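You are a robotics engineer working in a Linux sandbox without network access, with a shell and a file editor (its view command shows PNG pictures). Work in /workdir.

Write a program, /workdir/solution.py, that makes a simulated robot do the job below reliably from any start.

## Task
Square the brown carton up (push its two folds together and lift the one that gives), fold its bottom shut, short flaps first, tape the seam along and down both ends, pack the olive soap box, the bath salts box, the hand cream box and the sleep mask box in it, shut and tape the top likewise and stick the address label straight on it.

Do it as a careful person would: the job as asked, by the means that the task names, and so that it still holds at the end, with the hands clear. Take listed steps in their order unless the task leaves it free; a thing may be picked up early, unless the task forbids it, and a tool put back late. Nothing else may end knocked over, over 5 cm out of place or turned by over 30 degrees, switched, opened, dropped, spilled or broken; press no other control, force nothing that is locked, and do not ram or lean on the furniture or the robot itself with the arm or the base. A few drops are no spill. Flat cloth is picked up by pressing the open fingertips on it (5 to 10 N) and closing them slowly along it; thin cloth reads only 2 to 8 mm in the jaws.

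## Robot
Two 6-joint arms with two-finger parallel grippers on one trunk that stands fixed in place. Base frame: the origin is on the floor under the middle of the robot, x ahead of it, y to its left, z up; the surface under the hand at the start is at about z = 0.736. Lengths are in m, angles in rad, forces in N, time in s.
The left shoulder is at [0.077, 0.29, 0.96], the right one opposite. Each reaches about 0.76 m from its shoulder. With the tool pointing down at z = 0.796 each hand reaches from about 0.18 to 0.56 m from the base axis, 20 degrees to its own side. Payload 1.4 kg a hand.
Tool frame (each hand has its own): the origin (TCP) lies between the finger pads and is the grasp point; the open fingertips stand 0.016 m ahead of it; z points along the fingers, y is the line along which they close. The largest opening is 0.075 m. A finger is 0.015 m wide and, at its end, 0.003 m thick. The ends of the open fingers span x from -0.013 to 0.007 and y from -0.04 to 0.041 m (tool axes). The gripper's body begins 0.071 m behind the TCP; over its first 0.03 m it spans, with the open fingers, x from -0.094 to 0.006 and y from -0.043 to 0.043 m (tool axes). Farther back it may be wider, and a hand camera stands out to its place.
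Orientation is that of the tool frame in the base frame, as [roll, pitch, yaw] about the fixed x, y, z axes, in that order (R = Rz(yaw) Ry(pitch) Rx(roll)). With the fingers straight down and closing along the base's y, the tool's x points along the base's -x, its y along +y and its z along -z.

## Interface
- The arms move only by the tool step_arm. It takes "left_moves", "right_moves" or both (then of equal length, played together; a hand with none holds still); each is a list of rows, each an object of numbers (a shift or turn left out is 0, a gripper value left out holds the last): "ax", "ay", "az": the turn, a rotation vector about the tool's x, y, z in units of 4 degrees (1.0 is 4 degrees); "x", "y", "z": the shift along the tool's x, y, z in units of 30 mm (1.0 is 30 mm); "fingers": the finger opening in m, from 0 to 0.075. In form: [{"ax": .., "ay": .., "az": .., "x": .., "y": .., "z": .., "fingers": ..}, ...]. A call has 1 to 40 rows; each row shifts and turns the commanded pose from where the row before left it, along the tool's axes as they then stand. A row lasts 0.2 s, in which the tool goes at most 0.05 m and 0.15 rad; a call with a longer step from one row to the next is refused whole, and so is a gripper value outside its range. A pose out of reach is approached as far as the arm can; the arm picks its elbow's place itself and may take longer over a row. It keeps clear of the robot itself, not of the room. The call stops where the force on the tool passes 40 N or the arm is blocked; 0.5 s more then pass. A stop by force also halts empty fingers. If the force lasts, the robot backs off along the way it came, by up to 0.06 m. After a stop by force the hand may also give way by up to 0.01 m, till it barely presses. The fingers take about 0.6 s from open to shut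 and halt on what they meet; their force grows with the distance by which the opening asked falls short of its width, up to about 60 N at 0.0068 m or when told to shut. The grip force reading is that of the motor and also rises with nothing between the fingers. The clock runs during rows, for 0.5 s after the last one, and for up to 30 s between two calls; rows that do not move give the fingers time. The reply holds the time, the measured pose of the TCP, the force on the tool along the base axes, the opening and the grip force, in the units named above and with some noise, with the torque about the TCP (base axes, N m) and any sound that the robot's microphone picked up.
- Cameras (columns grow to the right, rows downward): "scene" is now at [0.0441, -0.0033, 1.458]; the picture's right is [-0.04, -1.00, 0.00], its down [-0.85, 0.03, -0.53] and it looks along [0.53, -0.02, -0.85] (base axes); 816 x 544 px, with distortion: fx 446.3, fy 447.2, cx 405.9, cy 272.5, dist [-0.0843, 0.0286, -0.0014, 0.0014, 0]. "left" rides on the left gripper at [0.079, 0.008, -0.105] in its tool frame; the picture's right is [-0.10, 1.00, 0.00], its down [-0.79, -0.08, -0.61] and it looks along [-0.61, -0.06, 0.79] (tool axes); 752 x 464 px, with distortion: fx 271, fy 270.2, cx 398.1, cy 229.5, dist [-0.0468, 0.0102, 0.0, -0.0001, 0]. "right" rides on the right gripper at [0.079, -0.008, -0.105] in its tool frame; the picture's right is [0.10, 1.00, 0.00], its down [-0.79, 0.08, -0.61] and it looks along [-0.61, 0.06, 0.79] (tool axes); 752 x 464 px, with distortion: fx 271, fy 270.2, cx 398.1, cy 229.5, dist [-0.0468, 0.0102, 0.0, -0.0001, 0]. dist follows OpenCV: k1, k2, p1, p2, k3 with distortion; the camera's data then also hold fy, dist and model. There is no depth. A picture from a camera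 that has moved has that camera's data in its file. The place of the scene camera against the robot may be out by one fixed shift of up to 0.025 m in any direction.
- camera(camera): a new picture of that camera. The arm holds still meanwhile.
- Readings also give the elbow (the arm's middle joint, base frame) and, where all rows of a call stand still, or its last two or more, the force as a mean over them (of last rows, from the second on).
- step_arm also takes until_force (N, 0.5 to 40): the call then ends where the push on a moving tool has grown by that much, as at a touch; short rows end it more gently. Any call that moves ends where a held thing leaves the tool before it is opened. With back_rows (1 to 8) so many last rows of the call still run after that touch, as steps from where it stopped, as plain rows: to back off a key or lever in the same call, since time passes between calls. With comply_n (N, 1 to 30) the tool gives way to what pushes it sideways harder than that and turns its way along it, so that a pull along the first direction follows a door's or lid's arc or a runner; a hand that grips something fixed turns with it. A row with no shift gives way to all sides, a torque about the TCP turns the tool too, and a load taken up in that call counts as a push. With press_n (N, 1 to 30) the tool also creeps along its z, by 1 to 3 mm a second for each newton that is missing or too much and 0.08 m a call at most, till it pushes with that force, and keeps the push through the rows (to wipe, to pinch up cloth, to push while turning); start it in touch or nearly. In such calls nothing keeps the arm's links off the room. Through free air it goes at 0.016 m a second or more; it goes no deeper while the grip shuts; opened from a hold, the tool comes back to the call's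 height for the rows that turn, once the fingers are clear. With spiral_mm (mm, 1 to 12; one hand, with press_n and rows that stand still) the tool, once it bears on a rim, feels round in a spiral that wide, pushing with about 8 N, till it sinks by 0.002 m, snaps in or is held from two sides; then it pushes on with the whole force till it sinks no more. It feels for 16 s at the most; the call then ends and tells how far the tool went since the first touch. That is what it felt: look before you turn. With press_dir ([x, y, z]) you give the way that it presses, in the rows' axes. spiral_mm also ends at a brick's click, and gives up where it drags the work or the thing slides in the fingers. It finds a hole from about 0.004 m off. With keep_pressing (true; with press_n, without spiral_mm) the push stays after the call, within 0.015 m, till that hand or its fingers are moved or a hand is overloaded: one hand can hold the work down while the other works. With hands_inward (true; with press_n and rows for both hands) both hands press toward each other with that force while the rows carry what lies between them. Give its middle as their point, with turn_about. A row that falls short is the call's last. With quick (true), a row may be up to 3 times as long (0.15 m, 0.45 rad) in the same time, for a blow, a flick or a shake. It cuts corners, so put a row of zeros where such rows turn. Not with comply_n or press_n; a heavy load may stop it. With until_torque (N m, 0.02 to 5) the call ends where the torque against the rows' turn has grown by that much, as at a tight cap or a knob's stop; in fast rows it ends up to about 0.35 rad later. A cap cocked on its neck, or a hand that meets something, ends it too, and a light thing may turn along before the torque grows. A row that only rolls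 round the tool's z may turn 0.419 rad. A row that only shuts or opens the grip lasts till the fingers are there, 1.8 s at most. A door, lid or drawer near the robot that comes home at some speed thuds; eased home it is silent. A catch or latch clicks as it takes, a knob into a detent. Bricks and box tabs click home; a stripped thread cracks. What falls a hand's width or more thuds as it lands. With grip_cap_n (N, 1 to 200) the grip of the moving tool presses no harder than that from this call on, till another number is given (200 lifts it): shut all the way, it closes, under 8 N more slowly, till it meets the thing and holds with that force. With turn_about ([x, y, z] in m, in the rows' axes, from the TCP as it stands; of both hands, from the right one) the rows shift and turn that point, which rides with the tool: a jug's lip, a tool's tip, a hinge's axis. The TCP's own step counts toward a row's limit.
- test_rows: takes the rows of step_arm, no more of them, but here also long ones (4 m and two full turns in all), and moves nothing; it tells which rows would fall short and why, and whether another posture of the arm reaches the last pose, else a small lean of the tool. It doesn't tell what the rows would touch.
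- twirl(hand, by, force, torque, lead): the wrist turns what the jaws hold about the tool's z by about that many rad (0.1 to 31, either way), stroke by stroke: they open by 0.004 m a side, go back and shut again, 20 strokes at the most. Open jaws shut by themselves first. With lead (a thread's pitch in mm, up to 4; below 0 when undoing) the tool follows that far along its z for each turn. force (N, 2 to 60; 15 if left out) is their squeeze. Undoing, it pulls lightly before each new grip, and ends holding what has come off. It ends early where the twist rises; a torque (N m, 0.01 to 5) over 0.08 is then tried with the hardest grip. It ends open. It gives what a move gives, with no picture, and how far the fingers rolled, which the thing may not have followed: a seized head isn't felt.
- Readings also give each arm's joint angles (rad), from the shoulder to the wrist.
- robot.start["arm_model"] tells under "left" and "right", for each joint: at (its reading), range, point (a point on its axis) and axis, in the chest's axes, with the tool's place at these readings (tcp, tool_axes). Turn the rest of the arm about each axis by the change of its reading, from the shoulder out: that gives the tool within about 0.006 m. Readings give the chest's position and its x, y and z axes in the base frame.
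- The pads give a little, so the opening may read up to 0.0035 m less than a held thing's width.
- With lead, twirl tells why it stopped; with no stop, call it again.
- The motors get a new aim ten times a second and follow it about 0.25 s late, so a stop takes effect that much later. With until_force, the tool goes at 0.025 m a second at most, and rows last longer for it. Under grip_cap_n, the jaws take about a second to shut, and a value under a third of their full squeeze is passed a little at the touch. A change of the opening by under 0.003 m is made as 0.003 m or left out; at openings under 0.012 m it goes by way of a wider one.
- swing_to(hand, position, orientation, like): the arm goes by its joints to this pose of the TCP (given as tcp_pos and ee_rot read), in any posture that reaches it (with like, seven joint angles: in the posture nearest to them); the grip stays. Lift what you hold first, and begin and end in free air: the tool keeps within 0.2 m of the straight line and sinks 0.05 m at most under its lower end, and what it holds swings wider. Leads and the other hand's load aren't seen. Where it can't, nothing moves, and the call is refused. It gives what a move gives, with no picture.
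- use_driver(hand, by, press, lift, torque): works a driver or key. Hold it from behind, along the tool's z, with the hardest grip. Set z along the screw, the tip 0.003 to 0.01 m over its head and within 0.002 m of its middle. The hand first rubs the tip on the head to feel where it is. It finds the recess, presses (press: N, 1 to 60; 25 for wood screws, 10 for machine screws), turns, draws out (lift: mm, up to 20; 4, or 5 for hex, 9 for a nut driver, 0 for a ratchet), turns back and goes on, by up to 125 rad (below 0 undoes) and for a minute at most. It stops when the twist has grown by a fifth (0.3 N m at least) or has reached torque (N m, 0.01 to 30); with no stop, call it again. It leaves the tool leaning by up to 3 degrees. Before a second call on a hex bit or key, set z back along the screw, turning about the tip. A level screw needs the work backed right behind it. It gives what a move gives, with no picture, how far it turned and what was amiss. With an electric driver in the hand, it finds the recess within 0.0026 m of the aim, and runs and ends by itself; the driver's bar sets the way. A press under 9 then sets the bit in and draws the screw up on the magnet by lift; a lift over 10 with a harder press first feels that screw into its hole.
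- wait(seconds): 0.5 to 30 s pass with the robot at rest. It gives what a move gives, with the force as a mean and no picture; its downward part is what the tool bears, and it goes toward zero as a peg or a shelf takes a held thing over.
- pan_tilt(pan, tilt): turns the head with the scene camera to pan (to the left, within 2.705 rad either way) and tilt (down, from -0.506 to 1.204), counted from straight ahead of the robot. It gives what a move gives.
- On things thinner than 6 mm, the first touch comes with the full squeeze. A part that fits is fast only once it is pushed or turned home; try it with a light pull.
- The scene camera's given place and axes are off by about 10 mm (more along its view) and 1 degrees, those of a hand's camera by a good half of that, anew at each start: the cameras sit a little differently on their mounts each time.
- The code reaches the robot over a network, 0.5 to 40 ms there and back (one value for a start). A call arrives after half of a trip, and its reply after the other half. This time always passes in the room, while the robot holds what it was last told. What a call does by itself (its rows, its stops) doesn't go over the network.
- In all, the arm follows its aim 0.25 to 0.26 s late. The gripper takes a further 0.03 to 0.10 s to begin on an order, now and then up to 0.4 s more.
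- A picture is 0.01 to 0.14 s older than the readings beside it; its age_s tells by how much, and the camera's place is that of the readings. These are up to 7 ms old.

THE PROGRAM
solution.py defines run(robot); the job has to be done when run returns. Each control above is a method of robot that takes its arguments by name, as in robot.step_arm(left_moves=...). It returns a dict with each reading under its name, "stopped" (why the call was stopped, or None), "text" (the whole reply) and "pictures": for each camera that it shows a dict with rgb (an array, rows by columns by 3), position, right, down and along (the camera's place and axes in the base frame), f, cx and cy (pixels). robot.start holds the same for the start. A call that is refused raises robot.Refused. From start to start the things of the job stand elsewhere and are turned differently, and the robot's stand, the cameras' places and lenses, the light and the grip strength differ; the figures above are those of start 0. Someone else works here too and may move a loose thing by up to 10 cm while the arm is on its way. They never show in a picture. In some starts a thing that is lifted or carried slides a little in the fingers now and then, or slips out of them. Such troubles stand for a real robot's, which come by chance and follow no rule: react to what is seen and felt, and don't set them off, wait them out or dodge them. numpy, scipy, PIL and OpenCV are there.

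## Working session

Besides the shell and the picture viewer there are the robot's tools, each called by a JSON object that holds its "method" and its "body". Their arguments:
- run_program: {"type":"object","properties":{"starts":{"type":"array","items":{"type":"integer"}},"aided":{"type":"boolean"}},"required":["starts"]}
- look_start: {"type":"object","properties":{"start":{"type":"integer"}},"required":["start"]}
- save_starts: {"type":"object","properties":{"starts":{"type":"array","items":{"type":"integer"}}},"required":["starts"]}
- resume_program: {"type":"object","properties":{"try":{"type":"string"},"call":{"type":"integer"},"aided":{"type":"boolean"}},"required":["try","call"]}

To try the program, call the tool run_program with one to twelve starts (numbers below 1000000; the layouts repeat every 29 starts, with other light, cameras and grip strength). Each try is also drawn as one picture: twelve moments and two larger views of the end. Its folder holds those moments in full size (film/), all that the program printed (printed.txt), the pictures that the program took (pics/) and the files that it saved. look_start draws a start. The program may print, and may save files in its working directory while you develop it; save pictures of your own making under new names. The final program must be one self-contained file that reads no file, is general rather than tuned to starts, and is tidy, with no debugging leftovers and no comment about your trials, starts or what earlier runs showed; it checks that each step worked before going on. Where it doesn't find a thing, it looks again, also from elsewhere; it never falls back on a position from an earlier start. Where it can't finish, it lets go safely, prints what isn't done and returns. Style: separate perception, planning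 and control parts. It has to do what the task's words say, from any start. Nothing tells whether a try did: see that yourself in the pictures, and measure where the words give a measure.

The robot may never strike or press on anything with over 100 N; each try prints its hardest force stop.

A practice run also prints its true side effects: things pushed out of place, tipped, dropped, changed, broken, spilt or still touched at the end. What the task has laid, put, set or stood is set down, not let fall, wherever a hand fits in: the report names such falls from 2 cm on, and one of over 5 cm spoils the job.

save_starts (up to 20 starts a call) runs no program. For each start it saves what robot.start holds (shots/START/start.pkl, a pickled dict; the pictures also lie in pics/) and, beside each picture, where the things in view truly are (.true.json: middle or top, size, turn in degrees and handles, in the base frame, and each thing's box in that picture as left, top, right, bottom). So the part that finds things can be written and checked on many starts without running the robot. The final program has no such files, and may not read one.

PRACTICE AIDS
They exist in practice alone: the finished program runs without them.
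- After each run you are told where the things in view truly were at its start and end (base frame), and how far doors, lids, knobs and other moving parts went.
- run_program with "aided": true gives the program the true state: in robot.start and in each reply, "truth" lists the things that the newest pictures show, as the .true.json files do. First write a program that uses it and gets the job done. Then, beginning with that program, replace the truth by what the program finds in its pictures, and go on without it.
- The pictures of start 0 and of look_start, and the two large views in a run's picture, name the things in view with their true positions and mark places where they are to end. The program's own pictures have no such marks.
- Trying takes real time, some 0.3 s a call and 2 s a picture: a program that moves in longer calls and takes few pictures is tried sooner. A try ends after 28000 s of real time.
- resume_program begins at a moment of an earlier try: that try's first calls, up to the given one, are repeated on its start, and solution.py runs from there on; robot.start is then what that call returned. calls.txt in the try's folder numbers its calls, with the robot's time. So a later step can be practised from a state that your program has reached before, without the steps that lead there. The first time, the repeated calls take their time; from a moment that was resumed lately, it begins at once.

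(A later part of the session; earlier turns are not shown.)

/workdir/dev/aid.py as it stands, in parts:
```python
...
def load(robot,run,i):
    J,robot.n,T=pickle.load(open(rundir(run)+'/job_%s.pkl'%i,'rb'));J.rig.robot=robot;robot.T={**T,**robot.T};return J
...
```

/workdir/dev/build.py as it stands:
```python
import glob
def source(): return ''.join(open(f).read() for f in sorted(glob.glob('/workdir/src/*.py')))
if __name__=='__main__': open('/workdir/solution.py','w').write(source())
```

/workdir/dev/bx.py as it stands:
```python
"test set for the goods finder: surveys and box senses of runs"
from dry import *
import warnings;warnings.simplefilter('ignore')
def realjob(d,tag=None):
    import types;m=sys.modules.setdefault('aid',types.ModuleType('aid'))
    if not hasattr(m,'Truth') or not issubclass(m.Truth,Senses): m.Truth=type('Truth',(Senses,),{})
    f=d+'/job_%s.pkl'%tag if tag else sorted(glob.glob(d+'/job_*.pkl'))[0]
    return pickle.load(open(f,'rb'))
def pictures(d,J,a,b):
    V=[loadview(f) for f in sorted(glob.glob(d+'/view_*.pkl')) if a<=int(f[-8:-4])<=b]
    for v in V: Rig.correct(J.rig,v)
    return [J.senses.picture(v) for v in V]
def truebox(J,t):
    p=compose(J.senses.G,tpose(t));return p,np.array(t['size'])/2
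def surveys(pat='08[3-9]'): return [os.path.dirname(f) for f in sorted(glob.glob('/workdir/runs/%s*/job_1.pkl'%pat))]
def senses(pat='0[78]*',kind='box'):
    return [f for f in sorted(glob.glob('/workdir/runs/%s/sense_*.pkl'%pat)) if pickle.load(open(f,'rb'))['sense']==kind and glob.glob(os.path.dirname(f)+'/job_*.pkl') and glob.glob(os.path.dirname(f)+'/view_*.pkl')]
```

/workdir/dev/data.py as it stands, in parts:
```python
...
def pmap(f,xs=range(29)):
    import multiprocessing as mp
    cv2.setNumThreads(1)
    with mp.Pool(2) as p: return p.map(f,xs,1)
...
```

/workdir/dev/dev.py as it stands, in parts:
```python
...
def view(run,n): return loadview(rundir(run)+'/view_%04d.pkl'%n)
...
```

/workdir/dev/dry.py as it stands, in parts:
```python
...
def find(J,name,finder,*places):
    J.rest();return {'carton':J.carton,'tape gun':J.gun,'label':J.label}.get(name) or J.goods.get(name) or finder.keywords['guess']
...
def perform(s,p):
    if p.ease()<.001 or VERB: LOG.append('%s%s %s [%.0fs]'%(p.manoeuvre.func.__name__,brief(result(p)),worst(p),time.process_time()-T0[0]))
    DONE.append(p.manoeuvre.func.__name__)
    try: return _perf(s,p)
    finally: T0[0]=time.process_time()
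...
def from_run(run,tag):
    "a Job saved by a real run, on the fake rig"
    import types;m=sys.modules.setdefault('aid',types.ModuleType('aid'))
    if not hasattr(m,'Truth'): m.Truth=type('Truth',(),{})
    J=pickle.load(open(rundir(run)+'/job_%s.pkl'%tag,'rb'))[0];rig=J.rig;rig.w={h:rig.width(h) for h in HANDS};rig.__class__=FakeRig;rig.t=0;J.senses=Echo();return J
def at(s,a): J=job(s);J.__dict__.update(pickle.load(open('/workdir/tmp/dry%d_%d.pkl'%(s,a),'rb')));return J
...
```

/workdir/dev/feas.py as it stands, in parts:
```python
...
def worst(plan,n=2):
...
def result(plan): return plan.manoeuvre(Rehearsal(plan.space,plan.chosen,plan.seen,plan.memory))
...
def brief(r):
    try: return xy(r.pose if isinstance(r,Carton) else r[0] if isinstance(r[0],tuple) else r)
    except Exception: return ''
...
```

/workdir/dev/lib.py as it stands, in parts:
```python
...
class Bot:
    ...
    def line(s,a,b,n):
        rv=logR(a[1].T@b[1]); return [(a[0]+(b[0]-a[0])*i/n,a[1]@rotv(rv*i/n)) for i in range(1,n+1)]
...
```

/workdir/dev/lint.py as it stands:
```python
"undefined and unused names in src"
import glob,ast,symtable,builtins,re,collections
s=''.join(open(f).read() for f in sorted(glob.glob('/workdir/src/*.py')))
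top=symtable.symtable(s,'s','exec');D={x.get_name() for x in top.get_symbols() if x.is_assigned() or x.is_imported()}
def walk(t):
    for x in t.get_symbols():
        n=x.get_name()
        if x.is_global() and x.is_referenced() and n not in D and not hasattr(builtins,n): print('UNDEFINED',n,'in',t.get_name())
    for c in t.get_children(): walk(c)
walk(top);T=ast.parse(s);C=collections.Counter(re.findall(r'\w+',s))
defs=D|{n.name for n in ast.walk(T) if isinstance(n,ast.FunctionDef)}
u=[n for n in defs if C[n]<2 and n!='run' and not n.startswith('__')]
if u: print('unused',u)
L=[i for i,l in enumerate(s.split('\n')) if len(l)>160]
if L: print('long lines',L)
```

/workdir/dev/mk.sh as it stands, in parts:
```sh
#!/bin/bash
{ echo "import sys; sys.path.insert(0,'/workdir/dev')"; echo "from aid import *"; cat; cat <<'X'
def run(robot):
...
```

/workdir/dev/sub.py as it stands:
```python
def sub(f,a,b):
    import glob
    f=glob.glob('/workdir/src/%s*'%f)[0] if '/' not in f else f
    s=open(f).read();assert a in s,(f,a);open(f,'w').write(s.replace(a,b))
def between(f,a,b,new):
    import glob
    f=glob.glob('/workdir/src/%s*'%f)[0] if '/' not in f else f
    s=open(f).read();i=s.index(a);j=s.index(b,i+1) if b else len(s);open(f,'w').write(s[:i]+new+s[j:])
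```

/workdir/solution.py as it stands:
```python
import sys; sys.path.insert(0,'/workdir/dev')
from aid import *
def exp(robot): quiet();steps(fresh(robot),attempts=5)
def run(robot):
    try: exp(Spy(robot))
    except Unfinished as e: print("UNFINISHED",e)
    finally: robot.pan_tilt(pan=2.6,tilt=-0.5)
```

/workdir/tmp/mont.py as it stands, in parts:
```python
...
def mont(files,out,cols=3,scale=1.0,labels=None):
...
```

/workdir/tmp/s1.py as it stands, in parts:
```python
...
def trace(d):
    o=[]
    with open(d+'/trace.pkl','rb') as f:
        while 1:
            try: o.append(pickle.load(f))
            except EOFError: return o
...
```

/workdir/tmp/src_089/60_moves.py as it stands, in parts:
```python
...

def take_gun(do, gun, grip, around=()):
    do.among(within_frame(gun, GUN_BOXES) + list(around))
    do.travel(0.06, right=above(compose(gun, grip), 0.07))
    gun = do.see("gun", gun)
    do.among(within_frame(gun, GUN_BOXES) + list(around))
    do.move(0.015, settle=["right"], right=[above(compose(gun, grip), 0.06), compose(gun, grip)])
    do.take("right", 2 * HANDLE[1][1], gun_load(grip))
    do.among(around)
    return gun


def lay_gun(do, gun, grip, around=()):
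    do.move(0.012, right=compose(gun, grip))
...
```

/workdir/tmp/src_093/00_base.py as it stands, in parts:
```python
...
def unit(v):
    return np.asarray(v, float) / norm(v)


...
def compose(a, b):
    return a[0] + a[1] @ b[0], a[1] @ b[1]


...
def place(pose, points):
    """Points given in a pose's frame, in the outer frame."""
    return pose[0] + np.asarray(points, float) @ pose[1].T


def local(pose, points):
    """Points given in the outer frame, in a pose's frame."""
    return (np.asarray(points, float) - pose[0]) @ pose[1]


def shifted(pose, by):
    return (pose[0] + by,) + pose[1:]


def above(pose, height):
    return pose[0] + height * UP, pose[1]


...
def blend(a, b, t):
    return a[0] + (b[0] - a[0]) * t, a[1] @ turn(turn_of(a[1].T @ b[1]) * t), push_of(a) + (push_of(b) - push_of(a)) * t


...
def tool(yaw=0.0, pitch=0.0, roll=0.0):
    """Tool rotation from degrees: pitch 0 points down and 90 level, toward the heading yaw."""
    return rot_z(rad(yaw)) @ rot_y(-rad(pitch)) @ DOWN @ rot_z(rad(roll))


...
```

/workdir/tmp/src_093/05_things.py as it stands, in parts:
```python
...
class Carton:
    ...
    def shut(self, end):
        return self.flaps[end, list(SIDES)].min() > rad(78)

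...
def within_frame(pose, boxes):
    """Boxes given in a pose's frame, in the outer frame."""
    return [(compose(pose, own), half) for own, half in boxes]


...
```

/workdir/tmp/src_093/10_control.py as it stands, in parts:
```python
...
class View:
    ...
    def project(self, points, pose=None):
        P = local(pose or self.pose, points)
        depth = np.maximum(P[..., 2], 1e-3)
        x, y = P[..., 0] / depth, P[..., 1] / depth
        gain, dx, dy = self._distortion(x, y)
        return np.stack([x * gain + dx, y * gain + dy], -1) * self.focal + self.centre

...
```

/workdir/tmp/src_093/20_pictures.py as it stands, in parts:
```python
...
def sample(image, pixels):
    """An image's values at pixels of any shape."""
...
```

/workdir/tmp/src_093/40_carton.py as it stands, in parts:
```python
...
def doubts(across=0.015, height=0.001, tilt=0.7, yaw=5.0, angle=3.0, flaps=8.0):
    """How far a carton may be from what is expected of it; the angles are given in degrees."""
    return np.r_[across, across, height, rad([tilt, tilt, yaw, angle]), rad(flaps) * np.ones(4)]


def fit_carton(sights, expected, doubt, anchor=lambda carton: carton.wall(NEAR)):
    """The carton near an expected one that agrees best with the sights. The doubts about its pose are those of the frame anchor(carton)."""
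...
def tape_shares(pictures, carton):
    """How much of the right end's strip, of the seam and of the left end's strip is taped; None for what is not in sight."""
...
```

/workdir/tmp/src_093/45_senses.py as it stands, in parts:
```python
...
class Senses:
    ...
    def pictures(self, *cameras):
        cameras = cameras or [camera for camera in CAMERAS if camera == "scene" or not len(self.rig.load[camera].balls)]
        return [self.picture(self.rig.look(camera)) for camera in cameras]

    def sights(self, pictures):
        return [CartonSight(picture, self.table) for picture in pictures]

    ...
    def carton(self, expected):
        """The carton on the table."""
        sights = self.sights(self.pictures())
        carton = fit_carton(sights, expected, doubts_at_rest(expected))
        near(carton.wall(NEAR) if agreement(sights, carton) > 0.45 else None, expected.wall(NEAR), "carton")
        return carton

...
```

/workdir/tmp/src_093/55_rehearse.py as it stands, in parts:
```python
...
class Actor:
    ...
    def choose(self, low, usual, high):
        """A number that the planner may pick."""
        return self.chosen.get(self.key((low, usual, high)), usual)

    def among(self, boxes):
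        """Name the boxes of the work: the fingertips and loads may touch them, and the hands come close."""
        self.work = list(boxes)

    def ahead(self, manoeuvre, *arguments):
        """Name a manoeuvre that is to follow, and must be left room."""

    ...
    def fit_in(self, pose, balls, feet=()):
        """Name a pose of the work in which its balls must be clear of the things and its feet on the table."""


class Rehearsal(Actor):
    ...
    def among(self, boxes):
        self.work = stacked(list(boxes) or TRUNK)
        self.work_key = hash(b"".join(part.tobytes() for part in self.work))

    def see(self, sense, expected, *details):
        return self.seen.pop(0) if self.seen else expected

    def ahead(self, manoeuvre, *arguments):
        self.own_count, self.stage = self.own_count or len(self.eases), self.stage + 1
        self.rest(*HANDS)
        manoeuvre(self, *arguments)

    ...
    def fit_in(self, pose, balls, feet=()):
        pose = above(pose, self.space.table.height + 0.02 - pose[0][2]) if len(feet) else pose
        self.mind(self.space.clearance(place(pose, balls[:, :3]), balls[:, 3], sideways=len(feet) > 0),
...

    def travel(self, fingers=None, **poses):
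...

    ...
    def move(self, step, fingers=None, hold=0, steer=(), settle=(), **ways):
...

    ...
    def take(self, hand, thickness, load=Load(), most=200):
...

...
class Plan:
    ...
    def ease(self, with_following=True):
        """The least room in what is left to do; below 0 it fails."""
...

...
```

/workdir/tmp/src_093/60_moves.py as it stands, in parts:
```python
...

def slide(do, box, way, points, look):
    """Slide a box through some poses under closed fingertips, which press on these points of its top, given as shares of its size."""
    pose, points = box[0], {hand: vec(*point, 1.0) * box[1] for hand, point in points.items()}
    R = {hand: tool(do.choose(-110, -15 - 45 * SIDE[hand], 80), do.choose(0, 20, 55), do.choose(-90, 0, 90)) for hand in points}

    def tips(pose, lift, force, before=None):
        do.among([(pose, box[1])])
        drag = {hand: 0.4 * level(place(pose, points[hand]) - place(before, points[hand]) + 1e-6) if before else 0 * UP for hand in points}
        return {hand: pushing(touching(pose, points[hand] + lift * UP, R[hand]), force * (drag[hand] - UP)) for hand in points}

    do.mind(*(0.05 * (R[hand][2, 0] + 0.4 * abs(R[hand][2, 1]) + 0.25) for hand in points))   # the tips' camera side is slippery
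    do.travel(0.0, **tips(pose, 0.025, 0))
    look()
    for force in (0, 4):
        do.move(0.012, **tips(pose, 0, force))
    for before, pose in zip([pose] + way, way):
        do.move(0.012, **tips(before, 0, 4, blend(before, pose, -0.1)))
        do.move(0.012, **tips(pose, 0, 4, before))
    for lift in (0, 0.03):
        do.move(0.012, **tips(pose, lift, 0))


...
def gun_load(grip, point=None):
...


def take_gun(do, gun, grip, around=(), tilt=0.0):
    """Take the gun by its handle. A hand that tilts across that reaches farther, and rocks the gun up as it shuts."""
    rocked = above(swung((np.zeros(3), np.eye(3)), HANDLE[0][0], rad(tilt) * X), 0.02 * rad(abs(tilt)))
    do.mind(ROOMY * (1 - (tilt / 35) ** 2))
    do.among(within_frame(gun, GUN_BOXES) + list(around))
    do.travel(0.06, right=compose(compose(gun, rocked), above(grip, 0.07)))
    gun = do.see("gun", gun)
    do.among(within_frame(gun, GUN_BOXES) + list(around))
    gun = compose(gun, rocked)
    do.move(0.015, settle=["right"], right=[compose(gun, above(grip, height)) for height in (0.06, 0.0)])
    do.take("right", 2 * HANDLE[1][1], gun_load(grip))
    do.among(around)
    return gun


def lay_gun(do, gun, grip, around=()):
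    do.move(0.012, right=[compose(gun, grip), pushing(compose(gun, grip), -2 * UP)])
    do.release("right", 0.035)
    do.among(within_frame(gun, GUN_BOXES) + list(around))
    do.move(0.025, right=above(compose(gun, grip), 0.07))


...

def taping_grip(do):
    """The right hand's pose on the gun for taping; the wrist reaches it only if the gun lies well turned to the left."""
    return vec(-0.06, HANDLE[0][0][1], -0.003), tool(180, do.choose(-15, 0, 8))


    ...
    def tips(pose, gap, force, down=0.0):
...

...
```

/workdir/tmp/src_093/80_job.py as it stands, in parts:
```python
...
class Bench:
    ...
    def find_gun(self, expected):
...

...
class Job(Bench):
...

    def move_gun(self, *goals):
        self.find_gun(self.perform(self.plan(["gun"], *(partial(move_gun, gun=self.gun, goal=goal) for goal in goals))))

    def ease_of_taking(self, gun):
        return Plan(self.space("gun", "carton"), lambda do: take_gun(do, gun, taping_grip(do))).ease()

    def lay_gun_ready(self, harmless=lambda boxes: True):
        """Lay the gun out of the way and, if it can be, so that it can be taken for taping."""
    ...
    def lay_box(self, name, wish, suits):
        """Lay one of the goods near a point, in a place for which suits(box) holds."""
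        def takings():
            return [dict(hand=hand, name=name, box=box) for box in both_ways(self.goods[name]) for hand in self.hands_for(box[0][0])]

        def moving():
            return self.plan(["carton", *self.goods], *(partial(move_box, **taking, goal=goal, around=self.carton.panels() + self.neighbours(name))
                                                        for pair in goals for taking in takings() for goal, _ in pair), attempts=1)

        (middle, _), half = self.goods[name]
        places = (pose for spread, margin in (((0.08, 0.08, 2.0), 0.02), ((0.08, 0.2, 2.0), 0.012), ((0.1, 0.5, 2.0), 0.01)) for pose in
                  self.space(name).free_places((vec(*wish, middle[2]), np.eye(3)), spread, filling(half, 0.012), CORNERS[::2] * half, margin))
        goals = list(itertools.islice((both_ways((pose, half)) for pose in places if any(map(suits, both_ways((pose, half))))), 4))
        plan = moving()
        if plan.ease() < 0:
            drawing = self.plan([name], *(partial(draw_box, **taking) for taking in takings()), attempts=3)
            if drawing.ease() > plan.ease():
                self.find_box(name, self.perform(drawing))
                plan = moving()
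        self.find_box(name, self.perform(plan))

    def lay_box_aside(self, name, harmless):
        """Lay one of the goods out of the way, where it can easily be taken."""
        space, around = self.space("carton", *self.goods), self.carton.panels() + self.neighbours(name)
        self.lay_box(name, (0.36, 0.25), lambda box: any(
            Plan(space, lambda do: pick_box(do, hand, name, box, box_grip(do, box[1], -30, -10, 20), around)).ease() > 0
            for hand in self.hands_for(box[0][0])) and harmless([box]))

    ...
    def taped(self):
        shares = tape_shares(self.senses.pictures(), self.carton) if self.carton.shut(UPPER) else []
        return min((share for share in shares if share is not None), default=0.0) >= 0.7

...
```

```bash
cd /workdir && cat dev/v.py | head -20; grep -n "gun" runs/093_start61/trace.txt | cut -c1-110 | head -30
```

```text
from dev import *
import argparse
ap=argparse.ArgumentParser();ap.add_argument('run',nargs='?');ap.add_argument('-s',default=':');ap.add_argument('-c',type=int,default=4);ap.add_argument('-z',type=float,default=1);ap.add_argument('--hz',type=float);ap.add_argument('--crop',default='250,60,750,440');ap.add_argument('--hcrop');ap.add_argument('-n');ap.add_argument('-k');ap.add_argument('--noflip',action='store_true')
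a=ap.parse_args()
run=a.run or sorted(os.listdir('/workdir/runs'))[-1]
fs=sorted(glob.glob(rundir(run)+'/view_*.pkl'))
if a.k: fs=[f for f in fs if any((lambda r:int(r[0])<=int(f[-8:-4])<=int(r[-1]))(k.split('-')) for k in a.k.split(','))]
V=[loadview(f) for f in fs]
if a.n: V=[v for v in V if v.name in a.n.split(',')]
V=eval('V[%s]'%a.s);ims=[]
for v in V:
    im=bgr(v);cr=a.crop if v.name=='scene' else a.hcrop;z=a.z if v.name=='scene' else (a.hz or a.z*(1 if a.hcrop else .665))
    if cr: x0,y0,x1,y1=map(int,cr.split(','));im=im[y0:y1,x0:x1]
    if v.name!='scene' and not a.noflip: im=im[::-1,::-1]
    ims.append(cv2.resize(im,None,fx=z,fy=z,interpolation=cv2.INTER_CUBIC if z>1 else cv2.INTER_AREA))
mont(ims,'/workdir/tmp/m0.png',min(a.c,len(ims)),1,[v.n for v in V])
127:#170 take_gun:365 r lag[0 0 0] P[0 0 1] w59.9 C[371 -122 867] y-80 z[0. -0. 1.] th68 [1 0 -1 -8 0 1 0 0]
128:#172 gun d[3 0 0] r[0 0 0] ERR d[2 0 0] r[0 0 1]
129:#173 take_gun:369 r lag[0 -1 1] P[0 0 0] w59.9 C[371 -122 867] y-80 z[0. -0. 1.] th68 [1 0 -1 -8 0 1 0 0]
130:#174 take_gun:369 r lag[-1 2 -2] P[0 0 0] w59.9 C[371 -122 867] y-80 z[0. -0. 1.] th68 [1 0 -1 -8 0 1 0 0]
131:#175 take_gun:369 r lag[-1 1 -1] P[0 0 1] w59.9 C[371 -122 867] y-80 z[0. -0. 1.] th68 [1 0 -1 -8 0 1 0 0]
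132:#176 take_gun:370 r lag[-1 1 -1] P[0 0 1] w21.8 C[371 -122 867] y-80 z[0. -0. 1.] th68 [1 0 -1 -8 0 1 0 0]
133:#177 move_gun:386 r lag[1 2 1] P[0 0 0] w21.8 C[371 -122 867] y-80 z[0. -0. 1.] th68 [1 0 -1 -8 0 1 0 0]
134:#178 lay_gun:376 r lag[2 0 -2] P[0 0 -1] w21.8 C[371 -122 867] y-80 z[0. -0. 1.] th68 [1 0 -1 -8 0 1 0 0]
135:#179 lay_gun:377 r lag[-1 4 -8] P[-1 0 1] w56.8 C[371 -122 867] y-80 z[0. -0. 1.] th68 [1 0 -1 -8 0 1 0 0]
136:#180 lay_gun:379 r lag[3 2 0] P[0 0 0] w56.8 C[371 -122 867] y-80 z[0. -0. 1.] th68 [1 -1 0 -8 0 1 0 0]
138:#184 find gun d[-2 1 0] r[0 0 -1] ERR d[-1 2 0] r[0 0 -1]
191:#247 take_gun:365 r lag[0 -2 -3] P[0 0 1] w59.9 C[424 -166 867] y-56 z[-0. -0. 1.] th90 [0 86 0 86 1 1 0 0
192:#248 take_gun:365 r lag[0 3 -2] P[0 0 1] w59.9 C[424 -166 867] y-56 z[-0. -0. 1.] th90 [0 86 0 86 1 1 0 0]
193:#249 take_gun:365 r lag[0 -3 1] P[0 0 0] w59.9 C[424 -166 867] y-56 z[-0. -0. 1.] th90 [0 86 0 86 1 1 0 0]
194:#251 gun d[-6 -4 0] r[0 0 0] ERR d[-7 -2 0] r[0 0 -1]
195:#252 take_gun:369 r lag[-1 -2 3] P[0 0 1] w59.9 C[424 -166 867] y-56 z[-0. -0. 1.] th90 [0 86 42 86 1 1 0 
196:#253 take_gun:369 r lag[0 1 0] P[0 0 1] w59.9 C[424 -166 867] y-56 z[-0. -0. 1.] th90 [0 86 42 86 1 1 0 0]
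197:#254 take_gun:370 r lag[0 2 -2] P[0 0 1] w21.8 C[424 -166 867] y-56 z[-0. -0. 1.] th90 [0 86 42 86 1 1 0 0
202:#261 gun_grip d[0 0 0] r[0 0 0] ERR d[4 2 -2] r[0 -1 0]
245:#312 find gun d[-57 -173 0] r[0 0 15] ERR d[-4 3 0] r[0 0 0]
394:#504 find gun d[0 0 0] r[0 0 -1] ERR d[-4 3 0] r[0 0 -1]
415:#541 find gun d[0 0 0] r[0 0 0] ERR d[-4 3 0] r[0 0 0]
480:#627 find gun d[1 -1 0] r[0 0 0] ERR d[-3 2 0] r[0 0 0]
483:#636 find gun d[-1 0 0] r[0 0 0] ERR d[-3 2 0] r[0 0 -1]
486:#645 find gun d[1 1 0] r[0 0 0] ERR d[-3 3 0] r[0 0 0]
489:#654 find gun d[0 0 0] r[0 0 0] ERR d[-2 3 0] r[0 0 0]
```

```bash
cd /workdir && rm -f tmp/m0.png && python3 dev/v.py 093_start61 -k 250-251,310-312 -c 3 --crop 316,60,816,440 -n scene,right
```

```text
(no output)
```

View /workdir/tmp/m0.png

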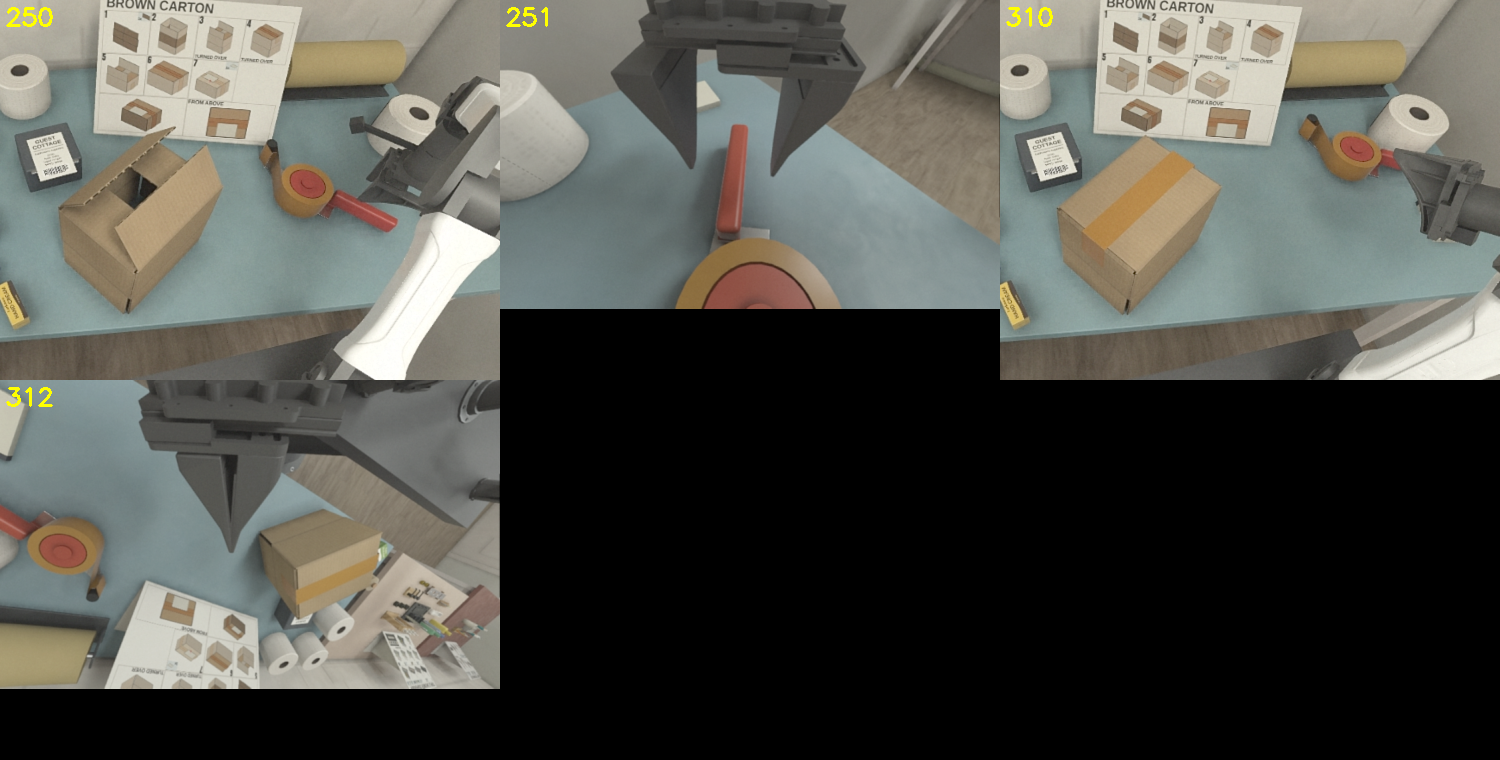

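```bash
cd /workdir && cat > tmp/e.py <<'E'
import sys;sys.path.insert(0,'/workdir/dev')
from sub import *
sub('45','''        sights = self.sights(self.pictures())
        carton = fit_carton(sights, expected, doubts(0.006''','''        sights = self.sights(self.pictures("scene", "left"))
        carton = fit_carton(sights, expected, doubts(0.006''')
sub('60','def slide(do, box, way, points, look):','def slide(do, box, way, points, look, force=4):')
sub('60','''    for force in (0, 4):
        do.move(0.012, **tips(pose, 0, force))
    for before, pose in zip([pose] + way, way):
        do.move(0.012, **tips(before, 0, 4, blend(before, pose, -0.1)))
        do.move(0.012, **tips(pose, 0, 4, before))
''','''    for share in (0, 1):
        do.move(0.012, **tips(pose, 0, share * force))
    for before, pose in zip([pose] + way, way):
        do.move(0.012, **tips(before, 0, force, blend(before, pose, -0.1)))
        do.move(0.012, **tips(pose, 0, force, before))
''')
between('60','def take_gun(','def lay_gun(','''def take_gun(do, gun, grip, around=()):
    do.among(within_frame(gun, GUN_BOXES) + list(around))
    do.travel(0.06, right=compose(gun, above(grip, 0.07)))
    gun = do.see("gun", gun)
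    do.among(within_frame(gun, GUN_BOXES) + list(around))
    do.move(0.015, settle=["right"], right=[compose(gun, above(grip, height)) for height in (0.06, 0.0)])
    do.take("right", 2 * HANDLE[1][1], gun_load(grip))
    do.among(around)
    return gun


''')
between('60','def move_gun(','def taping_grip(','''def carrying_grip(do):
    return vec(do.choose(-0.09, -0.07, -0.06), HANDLE[0][0][1], -0.003), tool(0, do.choose(-5, 5, 45))


def move_gun(do, gun, goal):
    """Lay the gun in another pose near by."""
    grip = carrying_grip(do)
    gun, lift = take_gun(do, gun, grip), do.choose(0.01, 0.015, 0.1)
    do.move(0.012, right=[above(compose(blend(gun, goal, t), grip), lift) for t in (0.0, 0.5, 1.0)])
    lay_gun(do, goal, grip)
    return goal


def draw_gun(do, gun):
    """Slide the gun by its roll to where it can be taken."""
    shift = vec(do.choose(-0.2, -0.08, 0.1), do.choose(-0.12, 0.08, 0.2), 0.0)
    way, (roll, half) = [shifted(gun, t * shift) for t in (0.3, 0.65, 1.0)], GUN_BOXES[1]
    do.fit_in(way[-1], GUN_BALLS, GUN_FEET)
    slide(do, (compose(gun, roll), half), [compose(pose, roll) for pose in way], {"right": (-0.25, 0.0)}, partial(do.see, "gun", gun), 9)
    do.ahead(take_gun, way[-1], carrying_grip(do))
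    return way[-1]


''')
between('80','    def move_gun(self','    def ease_of_taking','''    def move_loose(self, name, moving, drawings, find):
        """Move a thing by the plan moving(), after drawing it out of a tight spot if that helps; find(pose) looks where it then is."""
        plan = moving()
        if plan.ease() < 0:
            drawing = self.plan([name], *drawings, attempts=3)
            if drawing.ease() > plan.ease():
                find(self.perform(drawing))
                plan = moving()
        find(self.perform(plan))

    def move_gun(self, *goals):
        self.move_loose("gun", lambda: self.plan(["gun"], *(partial(move_gun, gun=self.gun, goal=goal) for goal in goals)),
                        [partial(draw_gun, gun=self.gun)], self.find_gun)

''')
between('80','''        plan = moving()
        if plan.ease() < 0:
            drawing = self.plan([name], *(partial(draw_box''','    def lay_box_aside','''        self.move_loose(name, moving, [partial(draw_box, **taking) for taking in takings()], partial(self.find_box, name))

''')
E
python3 tmp/e.py && python3 dev/lint.py; cat dev/mk.sh; sed -n '/def from_run/,/^def [a-z]*(/p' dev/dry.py | head -30; ls runs/093_start61/job_* runs/089_start54/job_*| sed 's/.*job_//' | tr '\n' ' '; cat src/55_rehearse.py | sed -n '/^class Plan/,$p'
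```

```text
#!/bin/bash
{ echo "import sys; sys.path.insert(0,'/workdir/dev')"; echo "from aid import *"; cat; cat <<'X'
def run(robot):
    try: exp(Spy(robot))
    except Unfinished as e: print("UNFINISHED",e)
    finally: robot.pan_tilt(pan=2.6,tilt=-0.5)
X
} > /workdir/solution.py
python3 /workdir/dev/lint.py
def from_run(run,tag):
    "a Job saved by a real run, on the fake rig"
    import types;m=sys.modules.setdefault('aid',types.ModuleType('aid'))
    if not hasattr(m,'Truth'): m.Truth=type('Truth',(),{})
    J=pickle.load(open(rundir(run)+'/job_%s.pkl'%tag,'rb'))[0];rig=J.rig;rig.w={h:rig.width(h) for h in HANDS};rig.__class__=FakeRig;rig.t=0;J.senses=Echo();return J
def at(s,a): J=job(s);J.__dict__.update(pickle.load(open('/workdir/tmp/dry%d_%d.pkl'%(s,a),'rb')));return J
1.pkl 2.pkl c102.pkl c125.pkl c167.pkl c189.pkl c228.pkl c309.pkl c330.pkl c351.pkl c54.pkl c71.pkl end.pkl 1.pkl 2.pkl 3.pkl 4.pkl 5.pkl 6.pkl 7.pkl 8.pkl c106.pkl c129.pkl c169.pkl c184.pkl c206.pkl c246.pkl c330.pkl c350.pkl c370.pkl c394.pkl c420.pkl c443.pkl c468.pkl c488.pkl c524.pkl c54.pkl c550.pkl c575.pkl c599.pkl c621.pkl c630.pkl c639.pkl c648.pkl c657.pkl c87.pkl end.pkl class Plan:
    """A manoeuvre with the choices that give it the most room."""

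    def __init__(self, space, manoeuvre, chosen=()):
        self.space, self.manoeuvre, self.chosen, self.seen, self.memory = space, manoeuvre, dict(chosen), [], {}

    def within(self, space):
        """The same plan among other things."""
        return Plan(space, self.manoeuvre, self.chosen)

    def hints(self):
        """The choices as the manoeuvre that follows asks for them."""
        return {**self.chosen, **{(*key[:-1], key[-1] - 1): value for key, value in self.chosen.items() if key[-1]}}

    def rehearse(self, chosen=()):
        rehearsal = Rehearsal(self.space, {**self.chosen, **dict(chosen)}, self.seen, self.memory)
        self.manoeuvre(rehearsal)
        return rehearsal

    def ease(self, with_following=True):
        """The least room in what is left to do; below 0 it fails."""
        rehearsal = self.rehearse()
        return min((eases.min() for eases in rehearsal.eases[:None if with_following else rehearsal.own_count]), default=ROOMY)

    def improve(self, attempt=0, rounds=25):
        """Improve the choices that are still open: from those so far; in later attempts after a leap in one, or in all at random."""
        keys = self.rehearse().free
        if not keys:
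            return
        low, usual, high = np.array(keys)[:, :3].T

        def shortfalls(z):
            x = low + (z - 1) * (high - low)
            rehearsal = self.rehearse(zip(keys, x))
            eases, own = np.concatenate(rehearsal.eases), sum(map(len, rehearsal.eases[:rehearsal.own_count]))
            lacks = (np.maximum(ROOMY - eases, 0) + 4 * np.maximum(TIGHT - eases, 0)) / ROOMY
            return np.r_[lacks[:own], 3 * np.arcsinh(lacks[own:] / 3), (x - usual) / (high - low)]

        now = 1 + np.clip((vec(*(self.chosen.get(key, key[1]) for key in keys)) - low) / (high - low), 0.01, 0.99)
        start, before = np.clip(now + np.random.default_rng(attempt).normal(0, 0.25 * min(attempt, 1), len(keys)), 1.01, 1.99), shortfalls(now)
        if attempt % 2:
            leaps = [np.where(one, end, now) for one in np.eye(len(keys)) for end in (1.1, 1.9)]
            start = min(leaps, key=lambda z: shortfalls(z) ** 2 @ np.where(before > 1, 1, 0.05))
        fit = least_squares(shortfalls, start, bounds=(1, 2), diff_step=0.003, ftol=0.01, xtol=0.001, max_nfev=rounds)
        if 2 * fit.cost < before @ before:
            self.chosen.update(zip(keys, low + (fit.x - 1) * (high - low)))
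        self.memory.clear()


def best_plan(space, manoeuvres, attempts=1, wanted=TIGHT, hints=()):
    """The plan for one of some manoeuvres that has room enough, else for that with the most. Hints are earlier choices."""
    plans = [max((Plan(space, manoeuvre, chosen) for chosen in ({}, hints)), key=lambda plan: min(plan.ease(), wanted)) for manoeuvre in manoeuvres]
    if not plans:
        raise Unfinished("there is no room for it")
    for attempt, plan in itertools.product(range(attempts), sorted(plans, key=lambda plan: -min(plan.ease(), -ROOMY))):
        if (HOPELESS if attempt else -np.inf) < plan.ease() < ROOMY:
            plan.improve(attempt)
        if plan.ease() > wanted:
            return plan
    return max(plans, key=Plan.ease)
```

```bash
cd /workdir && cp tmp/src_093/80_job.py src/80_job.py && cat > tmp/e.py <<'E'
import sys;sys.path.insert(0,'/workdir/dev')
from sub import *
sub('80','''    def move_gun(self, *goals):
''','''    def move_gun(self, *goals):
        if self.plan(["gun"], lambda do: take_gun(do, self.gun, carrying_grip(do))).ease() < -TIGHT / 2:
            self.find_gun(self.perform(self.plan(["gun"], partial(draw_gun, gun=self.gun), attempts=3)))
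''')
E
python3 tmp/e.py && python3 dev/lint.py; grep -n "TIGHT.*=" src/5*.py | head -2; cat > tmp/t.py <<'E'
import sys;sys.path.insert(0,'/workdir/dev')
from dry import *
for r,t in (('093_start61','end'),('089_start54','end')):
    J=from_run(r,t);J.attempt=0
    p=J.plan(["gun"], lambda do: take_gun(do, J.gun, carrying_grip(do)));print(worst(p))
    p=J.plan(["gun"], partial(draw_gun, gun=J.gun), attempts=3);print(worst(p),np.round(list(p.chosen.values()),2)[-8:],brief(result(p)))
E
python3 tmp/t.py; grep "== step" runs/093_start61/log.txt; tail -12 runs/089_start54/log.txt | cut -c1-100
```

```text
src/55_rehearse.py:10:ROOMY, TIGHT, HOPELESS = 0.012, 0.004, -0.035     # the room that is aimed at, that which will do, and that which is given up
src/55_rehearse.py:184:def best_plan(space, manoeuvres, attempts=1, wanted=TIGHT, hints=()):
-147 take_gun:362 r.reach, -146 take_gun:365 r.reach
12 slide:45 r.reach [ -0.1    0.13  -3.35  31.27 -66.46  -0.07   2.38] (0.43 -0.62 57)
-35 take_gun:362 r.reach, -33 take_gun:365 r.reach
11 slide:44 fit [ -0.08   0.08  19.61  22.38 -64.7   -0.07   5.  ] (0.49 -0.52 35)
== step 1 at call 54 t 104 cpu 23
== step 2 at call 169 t 355 cpu 107
== step 3 at call 330 t 611 cpu 144
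== step 4 at call 370 t 706 cpu 166
== step 5 at call 420 t 790 cpu 175
== step 6 at call 468 t 873 cpu 188
== step 7 at call 575 t 1037 cpu 221
== step 8 at call 621 t 1116 cpu 230
== step end at call 660 t 1116 cpu 256
  #283 heard: thud | stopped in row 35 (right hand): the held thing left the tool; the commanded pos
Trouble with shutting and taping the bottom: an arm was stopped: stopped in row 35 (right hand): the
#291 find carton d[-1 -1 0] r[0 0 1] th88 up[76 92 61 89] lo[0 0 0 0] ERR d[-1 -1 -4] r[-1 0 0] th1 
> #309 move_gun (0.46 -0.59 41) -37 take_gun:362 r.reach, -35 take_gun:365 r.reach
Trouble with shutting and taping the bottom: the arms have no room for it.
#312 find carton d[0 0 0] r[0 0 0] th88 up[77 93 62 89] lo[0 0 0 0] ERR d[-1 -1 -4] r[-1 0 0] th0 up
> #330 move_gun (0.46 -0.59 41) -36 take_gun:362 r.reach, -34 take_gun:365 r.reach
Trouble with shutting and taping the bottom: the arms have no room for it.
#333 find carton d[0 0 0] r[0 0 0] th88 up[78 93 63 89] lo[0 0 0 0] ERR d[-1 -1 -4] r[0 0 0] th0 up[
> #351 move_gun (0.46 -0.58 39) -35 take_gun:362 r.reach, -33 take_gun:365 r.reach
Trouble with shutting and taping the bottom: the arms have no room for it.
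== step end at call 354 t 547 cpu 104
```

```bash
cd /workdir && dev/mk.sh <<'E'
def exp(robot):
    J=load(robot,'093_start61',3);LOUD.append(1)
    J.find_gun(J.gun);J.lay_gun_ready()
E
```

```text
(no output)
```

{"method": "resume_program", "body": {"try": "093_start61", "call": 330, "aided": true}}

```text
start 61: the program ran to its end; ended at 678 s after 40 calls; force stops 0; side effects: none; picture: runs/094_start61/film.png
truly, at the start (base frame, m): brown carton middle [0.402, -0.277, 0.737], turned -98.0 degrees; olive soap box middle [0.38, 0.002, 0.749], turned 7.0 degrees; brown carton inside top [0.358, -0.271, 0.819], turned -98.0 degrees; bath salts box middle [0.526, 0.123, 0.754], turned 6.0 degrees; hand cream box middle [0.365, -0.089, 0.749], turned 144.0 degrees; sleep mask box middle [0.411, 0.133, 0.748], turned 153.0 degrees; address label middle [0.631, -0.038, 0.81], turned -83.0 degrees; brown carton left bottom flap middle [0.32, -0.235, 0.744], turned to 0.0 degrees (shut 90.0, open 0.0); brown carton front bottom flap middle [0.312, -0.264, 0.737], turned to 0.0 degrees (shut 90.0, open 0.0); brown carton left wall middle [0.407, -0.247, 0.744], turned to 2.0 degrees (shut 90.0, open 0.0); brown carton back bottom flap middle [0.29, -0.423, 0.747], turned to 0.0 degrees (shut 90.0, open 0.0); brown carton back wall middle [0.381, -0.435, 0.747], turned to 178.0 degrees (shut 90.0, open 0.0); brown carton left top flap middle [0.493, -0.259, 0.744], turned to 0.0 degrees (shut 90.0, open 0.0); brown carton front top flap middle [0.493, -0.289, 0.737], turned to 0.0 degrees (shut 90.0, open 0.0); brown carton back top flap middle [0.471, -0.448, 0.747], turned to 0.0 degrees (shut 90.0, open 0.0); twine spool middle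 [0.481, 0.225, 0.777], turned -96.0 degrees
truly, at the end (base frame, m): brown carton middle [0.356, -0.21, 0.867], turned -55.0 degrees; olive soap box middle [0.36, 0.247, 0.749], turned 50.0 degrees; brown carton inside top [0.423, -0.163, 0.911], turned -55.0 degrees; bath salts box middle [0.526, 0.123, 0.754], turned 6.0 degrees; hand cream box middle [0.349, 0.079, 0.749], turned 17.0 degrees; sleep mask box middle [0.411, 0.133, 0.748], turned 153.0 degrees; address label middle [0.631, -0.038, 0.81], turned -83.0 degrees; red tape gun middle [0.451, -0.575, 0.764], turned 42.0 degrees; brown carton right bottom flap middle [0.464, -0.222, 0.914], turned to 90.0 degrees (shut 90.0, open 0.0); brown carton right wall middle [0.487, -0.255, 0.867], turned to 89.9 degrees (shut 90.0, open 0.0); brown carton front bottom flap middle [0.389, -0.187, 0.917], turned to 90.3 degrees (shut 90.0, open 0.0); brown carton right top flap middle [0.487, -0.255, 0.779], turned to 0.7 degrees (shut 90.0, open 0.0); brown carton front top flap middle [0.356, -0.21, 0.775], turned to 0.6 degrees (shut 90.0, open 0.0); brown carton back bottom flap middle [0.457, -0.14, 0.917], turned to 90.3 degrees (shut 90.0, open 0.0); brown carton left bottom flap middle [0.382, -0.105, 0.914], turned to 90.0 degrees (shut 90.0, open 0.0); note pad middle [0.353, -0.838, 0.741], turned -104.0 degrees
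truly, parts that move: brown carton left bottom flap turns from 90 (shut) to 0 (open) degrees: 0 at the start, -46.2 to 123.9 on the way, 90 at the end; brown carton front bottom flap turns from 90 (shut) to 0 (open) degrees: 0 at the start, -2.4 to 90.3 on the way, 90.3 at the end; brown carton left wall turns from 90 (shut) to 0 (open) degrees: 2 at the start, 2 to 134.3 on the way, 89.9 at the end; brown carton back bottom flap turns from 90 (shut) to 0 (open) degrees: 0 at the start, -2 to 90.3 on the way, 90.3 at the end; brown carton back wall turns from 90 (shut) to 0 (open) degrees: 178 at the start, 45.7 to 178 on the way, 90.1 at the end; brown carton left top flap turns from 90 (shut) to 0 (open) degrees: 0 at the start, -0.6 to 0 on the way, -0.6 at the end; brown carton front top flap turns from 90 (shut) to 0 (open) degrees: 0 at the start, -0.1 to 1.6 on the way, 0.6 at the end; brown carton back top flap turns from 90 (shut) to 0 (open) degrees: 0 at the start, -0.1 to 1.4 on the way, 0.7 at the end
#333 find gun d[1 -1 0] r[0 0 -1] ERR d[-3 3 0] r[0 0 -1]
> #333 draw_gun (0.43 -0.63 57) 
#338 gun d[4 -2 0] r[0 0 -1] ERR d[1 1 0] r[0 0 -1]
#352 find gun d[-5 -8 0] r[0 0 -7] ERR d[-2 2 0] r[0 0 -1]
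> #352 move_gun (0.46 -0.58 43) 
#357 gun d[2 -3 0] r[0 0 0] ERR d[1 -1 0] r[0 0 -1]
#369 find gun d[1 9 0] r[0 0 -1] ERR d[-3 2 0] r[0 0 0]
```

```bash
cd /workdir; cat > tmp/t2.py <<'E'
import sys;sys.path.insert(0,'/workdir/dev')
from bx import *
"unrolled views of the taped ends after each taping"
import re
def one(d):
    J=realjob(d)[0];o=[];L=open(d+'/log.txt').read().split('\n');tr=open(d+'/trace.txt').read()
    fs=sorted(glob.glob(d+'/sense_*.pkl'))
    for i,l in enumerate(L):
        m=re.match(r'> #(\d+) tape ',l)
        if not m: continue
        for f in fs:
            S=pickle.load(open(f,'rb'))
            if int(f[-8:-4])>int(m[1]) and S['find'] and S['sense']=='carton': break
        c=S['got']
        if c is None or not c.shut(UPPER): continue
        J.senses.usual=S['usual'];P=pictures(d,J,*S['views'])[:3];sh=tape_shares(P,c);ims=[]
        for sx in (1,-1):
            yy,zz=np.meshgrid(np.arange(-.085,.085,.002),np.arange(.055,-.055,-.002));pts=place(c.pose,np.dstack([sx*END+0*yy,yy,zz]))
            w=[unit(local(c.pose,p.view.pose[0])-(sx*END,0,.04))[0]*sx*sample(p.open,p.view.project(pts[8:20,15:-15])).min() for p in P];p=P[np.argmax(w)]
            px=np.float32(p.view.project(pts));im=cv2.remap(bgr(p.view),px[...,0],px[...,1],cv2.INTER_LINEAR);im=np.uint8(np.clip(im*(130/np.median(im[...,2]+1.)),0,255))*np.uint8(max(w)>.2)
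            cv2.putText(im,'%s %s %.1f'%(d[-2:],p.view.name[0],-1 if sh[1-sx] is None else sh[1-sx]),(0,53),0,.35,(255,255,255));ims.append(im)
        o.append(np.vstack(ims))
    return o
A=sum(pmap(one,sorted(sum((glob.glob('/workdir/runs/'+g) for g in sys.argv[1:]),[]))),[])
mont([cv2.resize(a,None,fx=1.5,fy=1.5) for a in A],'/workdir/tmp/m0.png',12,1)
E
rm -f tmp/m0.png; python3 tmp/t2.py '093*' '089*'
```

```text
(no output)
```

View /workdir/tmp/m0.png

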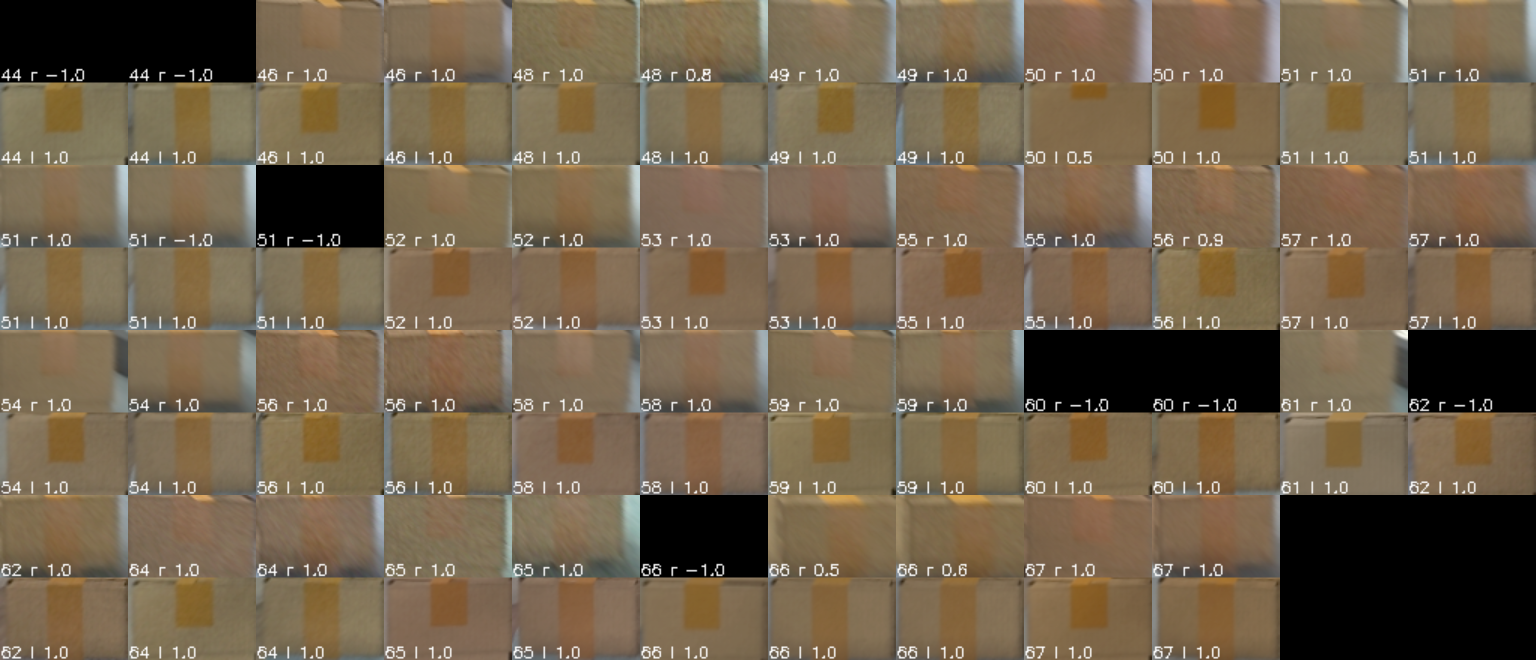

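```bash
cd /workdir && cat > tmp/e.py <<'E'
import sys;sys.path.insert(0,'/workdir/dev')
from sub import *
between('40','''        points = place(carton.pose, np.array(line)[:, None]''','''    return shares''','''        points = place(carton.pose, np.array(line)[:, None] + np.outer((-0.008, 0.008, -0.045, 0.045), Y))
        worths = [unit(local(carton.pose, picture.view.pose[0]) - line[0]) @ normal * sample(picture.open, picture.view.project(points)).min()
                  for picture in pictures]
        best, asides = pictures[np.argmax(worths)], vec(-0.015, 0.0, 0.015)[:, None, None, None] * carton.pose[1][:, 1]
        colours = sample(np.dstack([best.light / 0.075, best.warm / 0.12, best.green / 0.035]), best.view.project(points + asides))
        unlike = norm(colours[:, :, :2] - colours[:, :, 2:].mean(2, keepdims=True), axis=3)
        shares.append(np.mean(unlike > 1, (1, 2)).max() if max(worths) > 0.2 else None)
''')
E
python3 tmp/e.py; cat > tmp/t3.py <<'E'
import sys;sys.path.insert(0,'/workdir/dev')
from bx import *
import re
def one(d):
    J=realjob(d)[0];o=[];L=open(d+'/log.txt').read().split('\n')
    fs=sorted(glob.glob(d+'/sense_*.pkl'))
    for i,l in enumerate(L):
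        m=re.match(r'> #(\d+) tape ',l)
        if not m: continue
        for f in fs:
            S=pickle.load(open(f,'rb'))
            if int(f[-8:-4])>int(m[1]) and S['find'] and S['sense']=='carton': break
        c=S['got']
        if c is None or not c.shut(UPPER): continue
        J.senses.usual=S['usual'];P=pictures(d,J,*S['views'])[:3];f=lambda s:''.join('-' if x is None else str(min(9,int(10*x))) for x in s)
        o.append(d[-2:]+':'+f(tape_shares(P,c))+('' if c.shut(LOWER) else '/'+f(tape_shares(P,c.at(above(c.pose,-.058)))[::2])))
    return o
print(*sum(pmap(one,sorted(sum((glob.glob('/workdir/runs/'+g) for g in sys.argv[1:]),[]))),[]))
E
python3 tmp/t3.py '093*' '089*'
```

```text
44:-99/-0 44:-99 46:999/00 46:999 48:999/00 48:699 49:999/20 49:999 50:995/90 50:999/90 51:999/00 51:999 51:999 51:999 51:999 52:999/00 52:999 53:999/00 53:999 55:999/00 55:999 56:999/00 57:999/00 57:999 54:999/90 54:999 56:999/00 56:999 58:999/00 58:999 59:999/00 59:999 60:-99/-0 60:-99 61:999/51 62:-99/-0 62:999 64:999/00 64:999 65:999/00 65:999 66:-99/-0 66:999 66:999 67:999/00 67:999
```

```bash
cd /workdir && cat > tmp/e.py <<'E'
import sys;sys.path.insert(0,'/workdir/dev')
from sub import *
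sub('80','''        return min((share for share in shares if share is not None), default=0.0) >= 0.7''','''        return min((share - least for share, least in zip(shares, (0.45, 0.7, 0.7)) if share is not None), default=-1.0) >= 0''')
E
python3 tmp/e.py; python3 dev/lint.py; time python3 dev/dry.py "[3,14]" | tail -6 | cut -c1-200; python3 dev/build.py; wc solution.py; head -30 solution.py
```

```text
14 ok sim 830 cpu 88 move_gun*2 shift_open*1 move_box*2
3 ok sim 969 cpu 129 move_gun*2 shift_shut*1 move_box*6
    open_up(0.40 -0.34 -98) -2 lift_and_shear:151 l.self [6s]
    stand_up(0.35 -0.14 -93) -2 lift_and_shear:151 l.self [0s]
  2994  18199 152507 solution.py
"""Make up a flat carton, pack four boxes in it, tape it and label it, with two arms.

The parts, in order: geometry and the robot's model, control, perception, planning, the job.
Poses are (position, rotation matrix) in the base frame; lengths are in m and angles in rad.
"""
import itertools
from collections import Counter, namedtuple
from contextlib import suppress
from functools import partial

import cv2
import numpy as np
from scipy import ndimage
from scipy.linalg import block_diag
from scipy.optimize import least_squares
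from scipy.spatial import ConvexHull
from scipy.spatial.distance import cdist
from scipy.spatial.transform import Rotation

# ======================================================================================
# Geometry
# ======================================================================================

rad, deg, norm = np.radians, np.degrees, np.linalg.norm
X, Y, UP = np.eye(3)


def vec(*values):
    return np.array(values, float)

real	2m10.200s
user	3m37.394s
sys	0m0.290s
```

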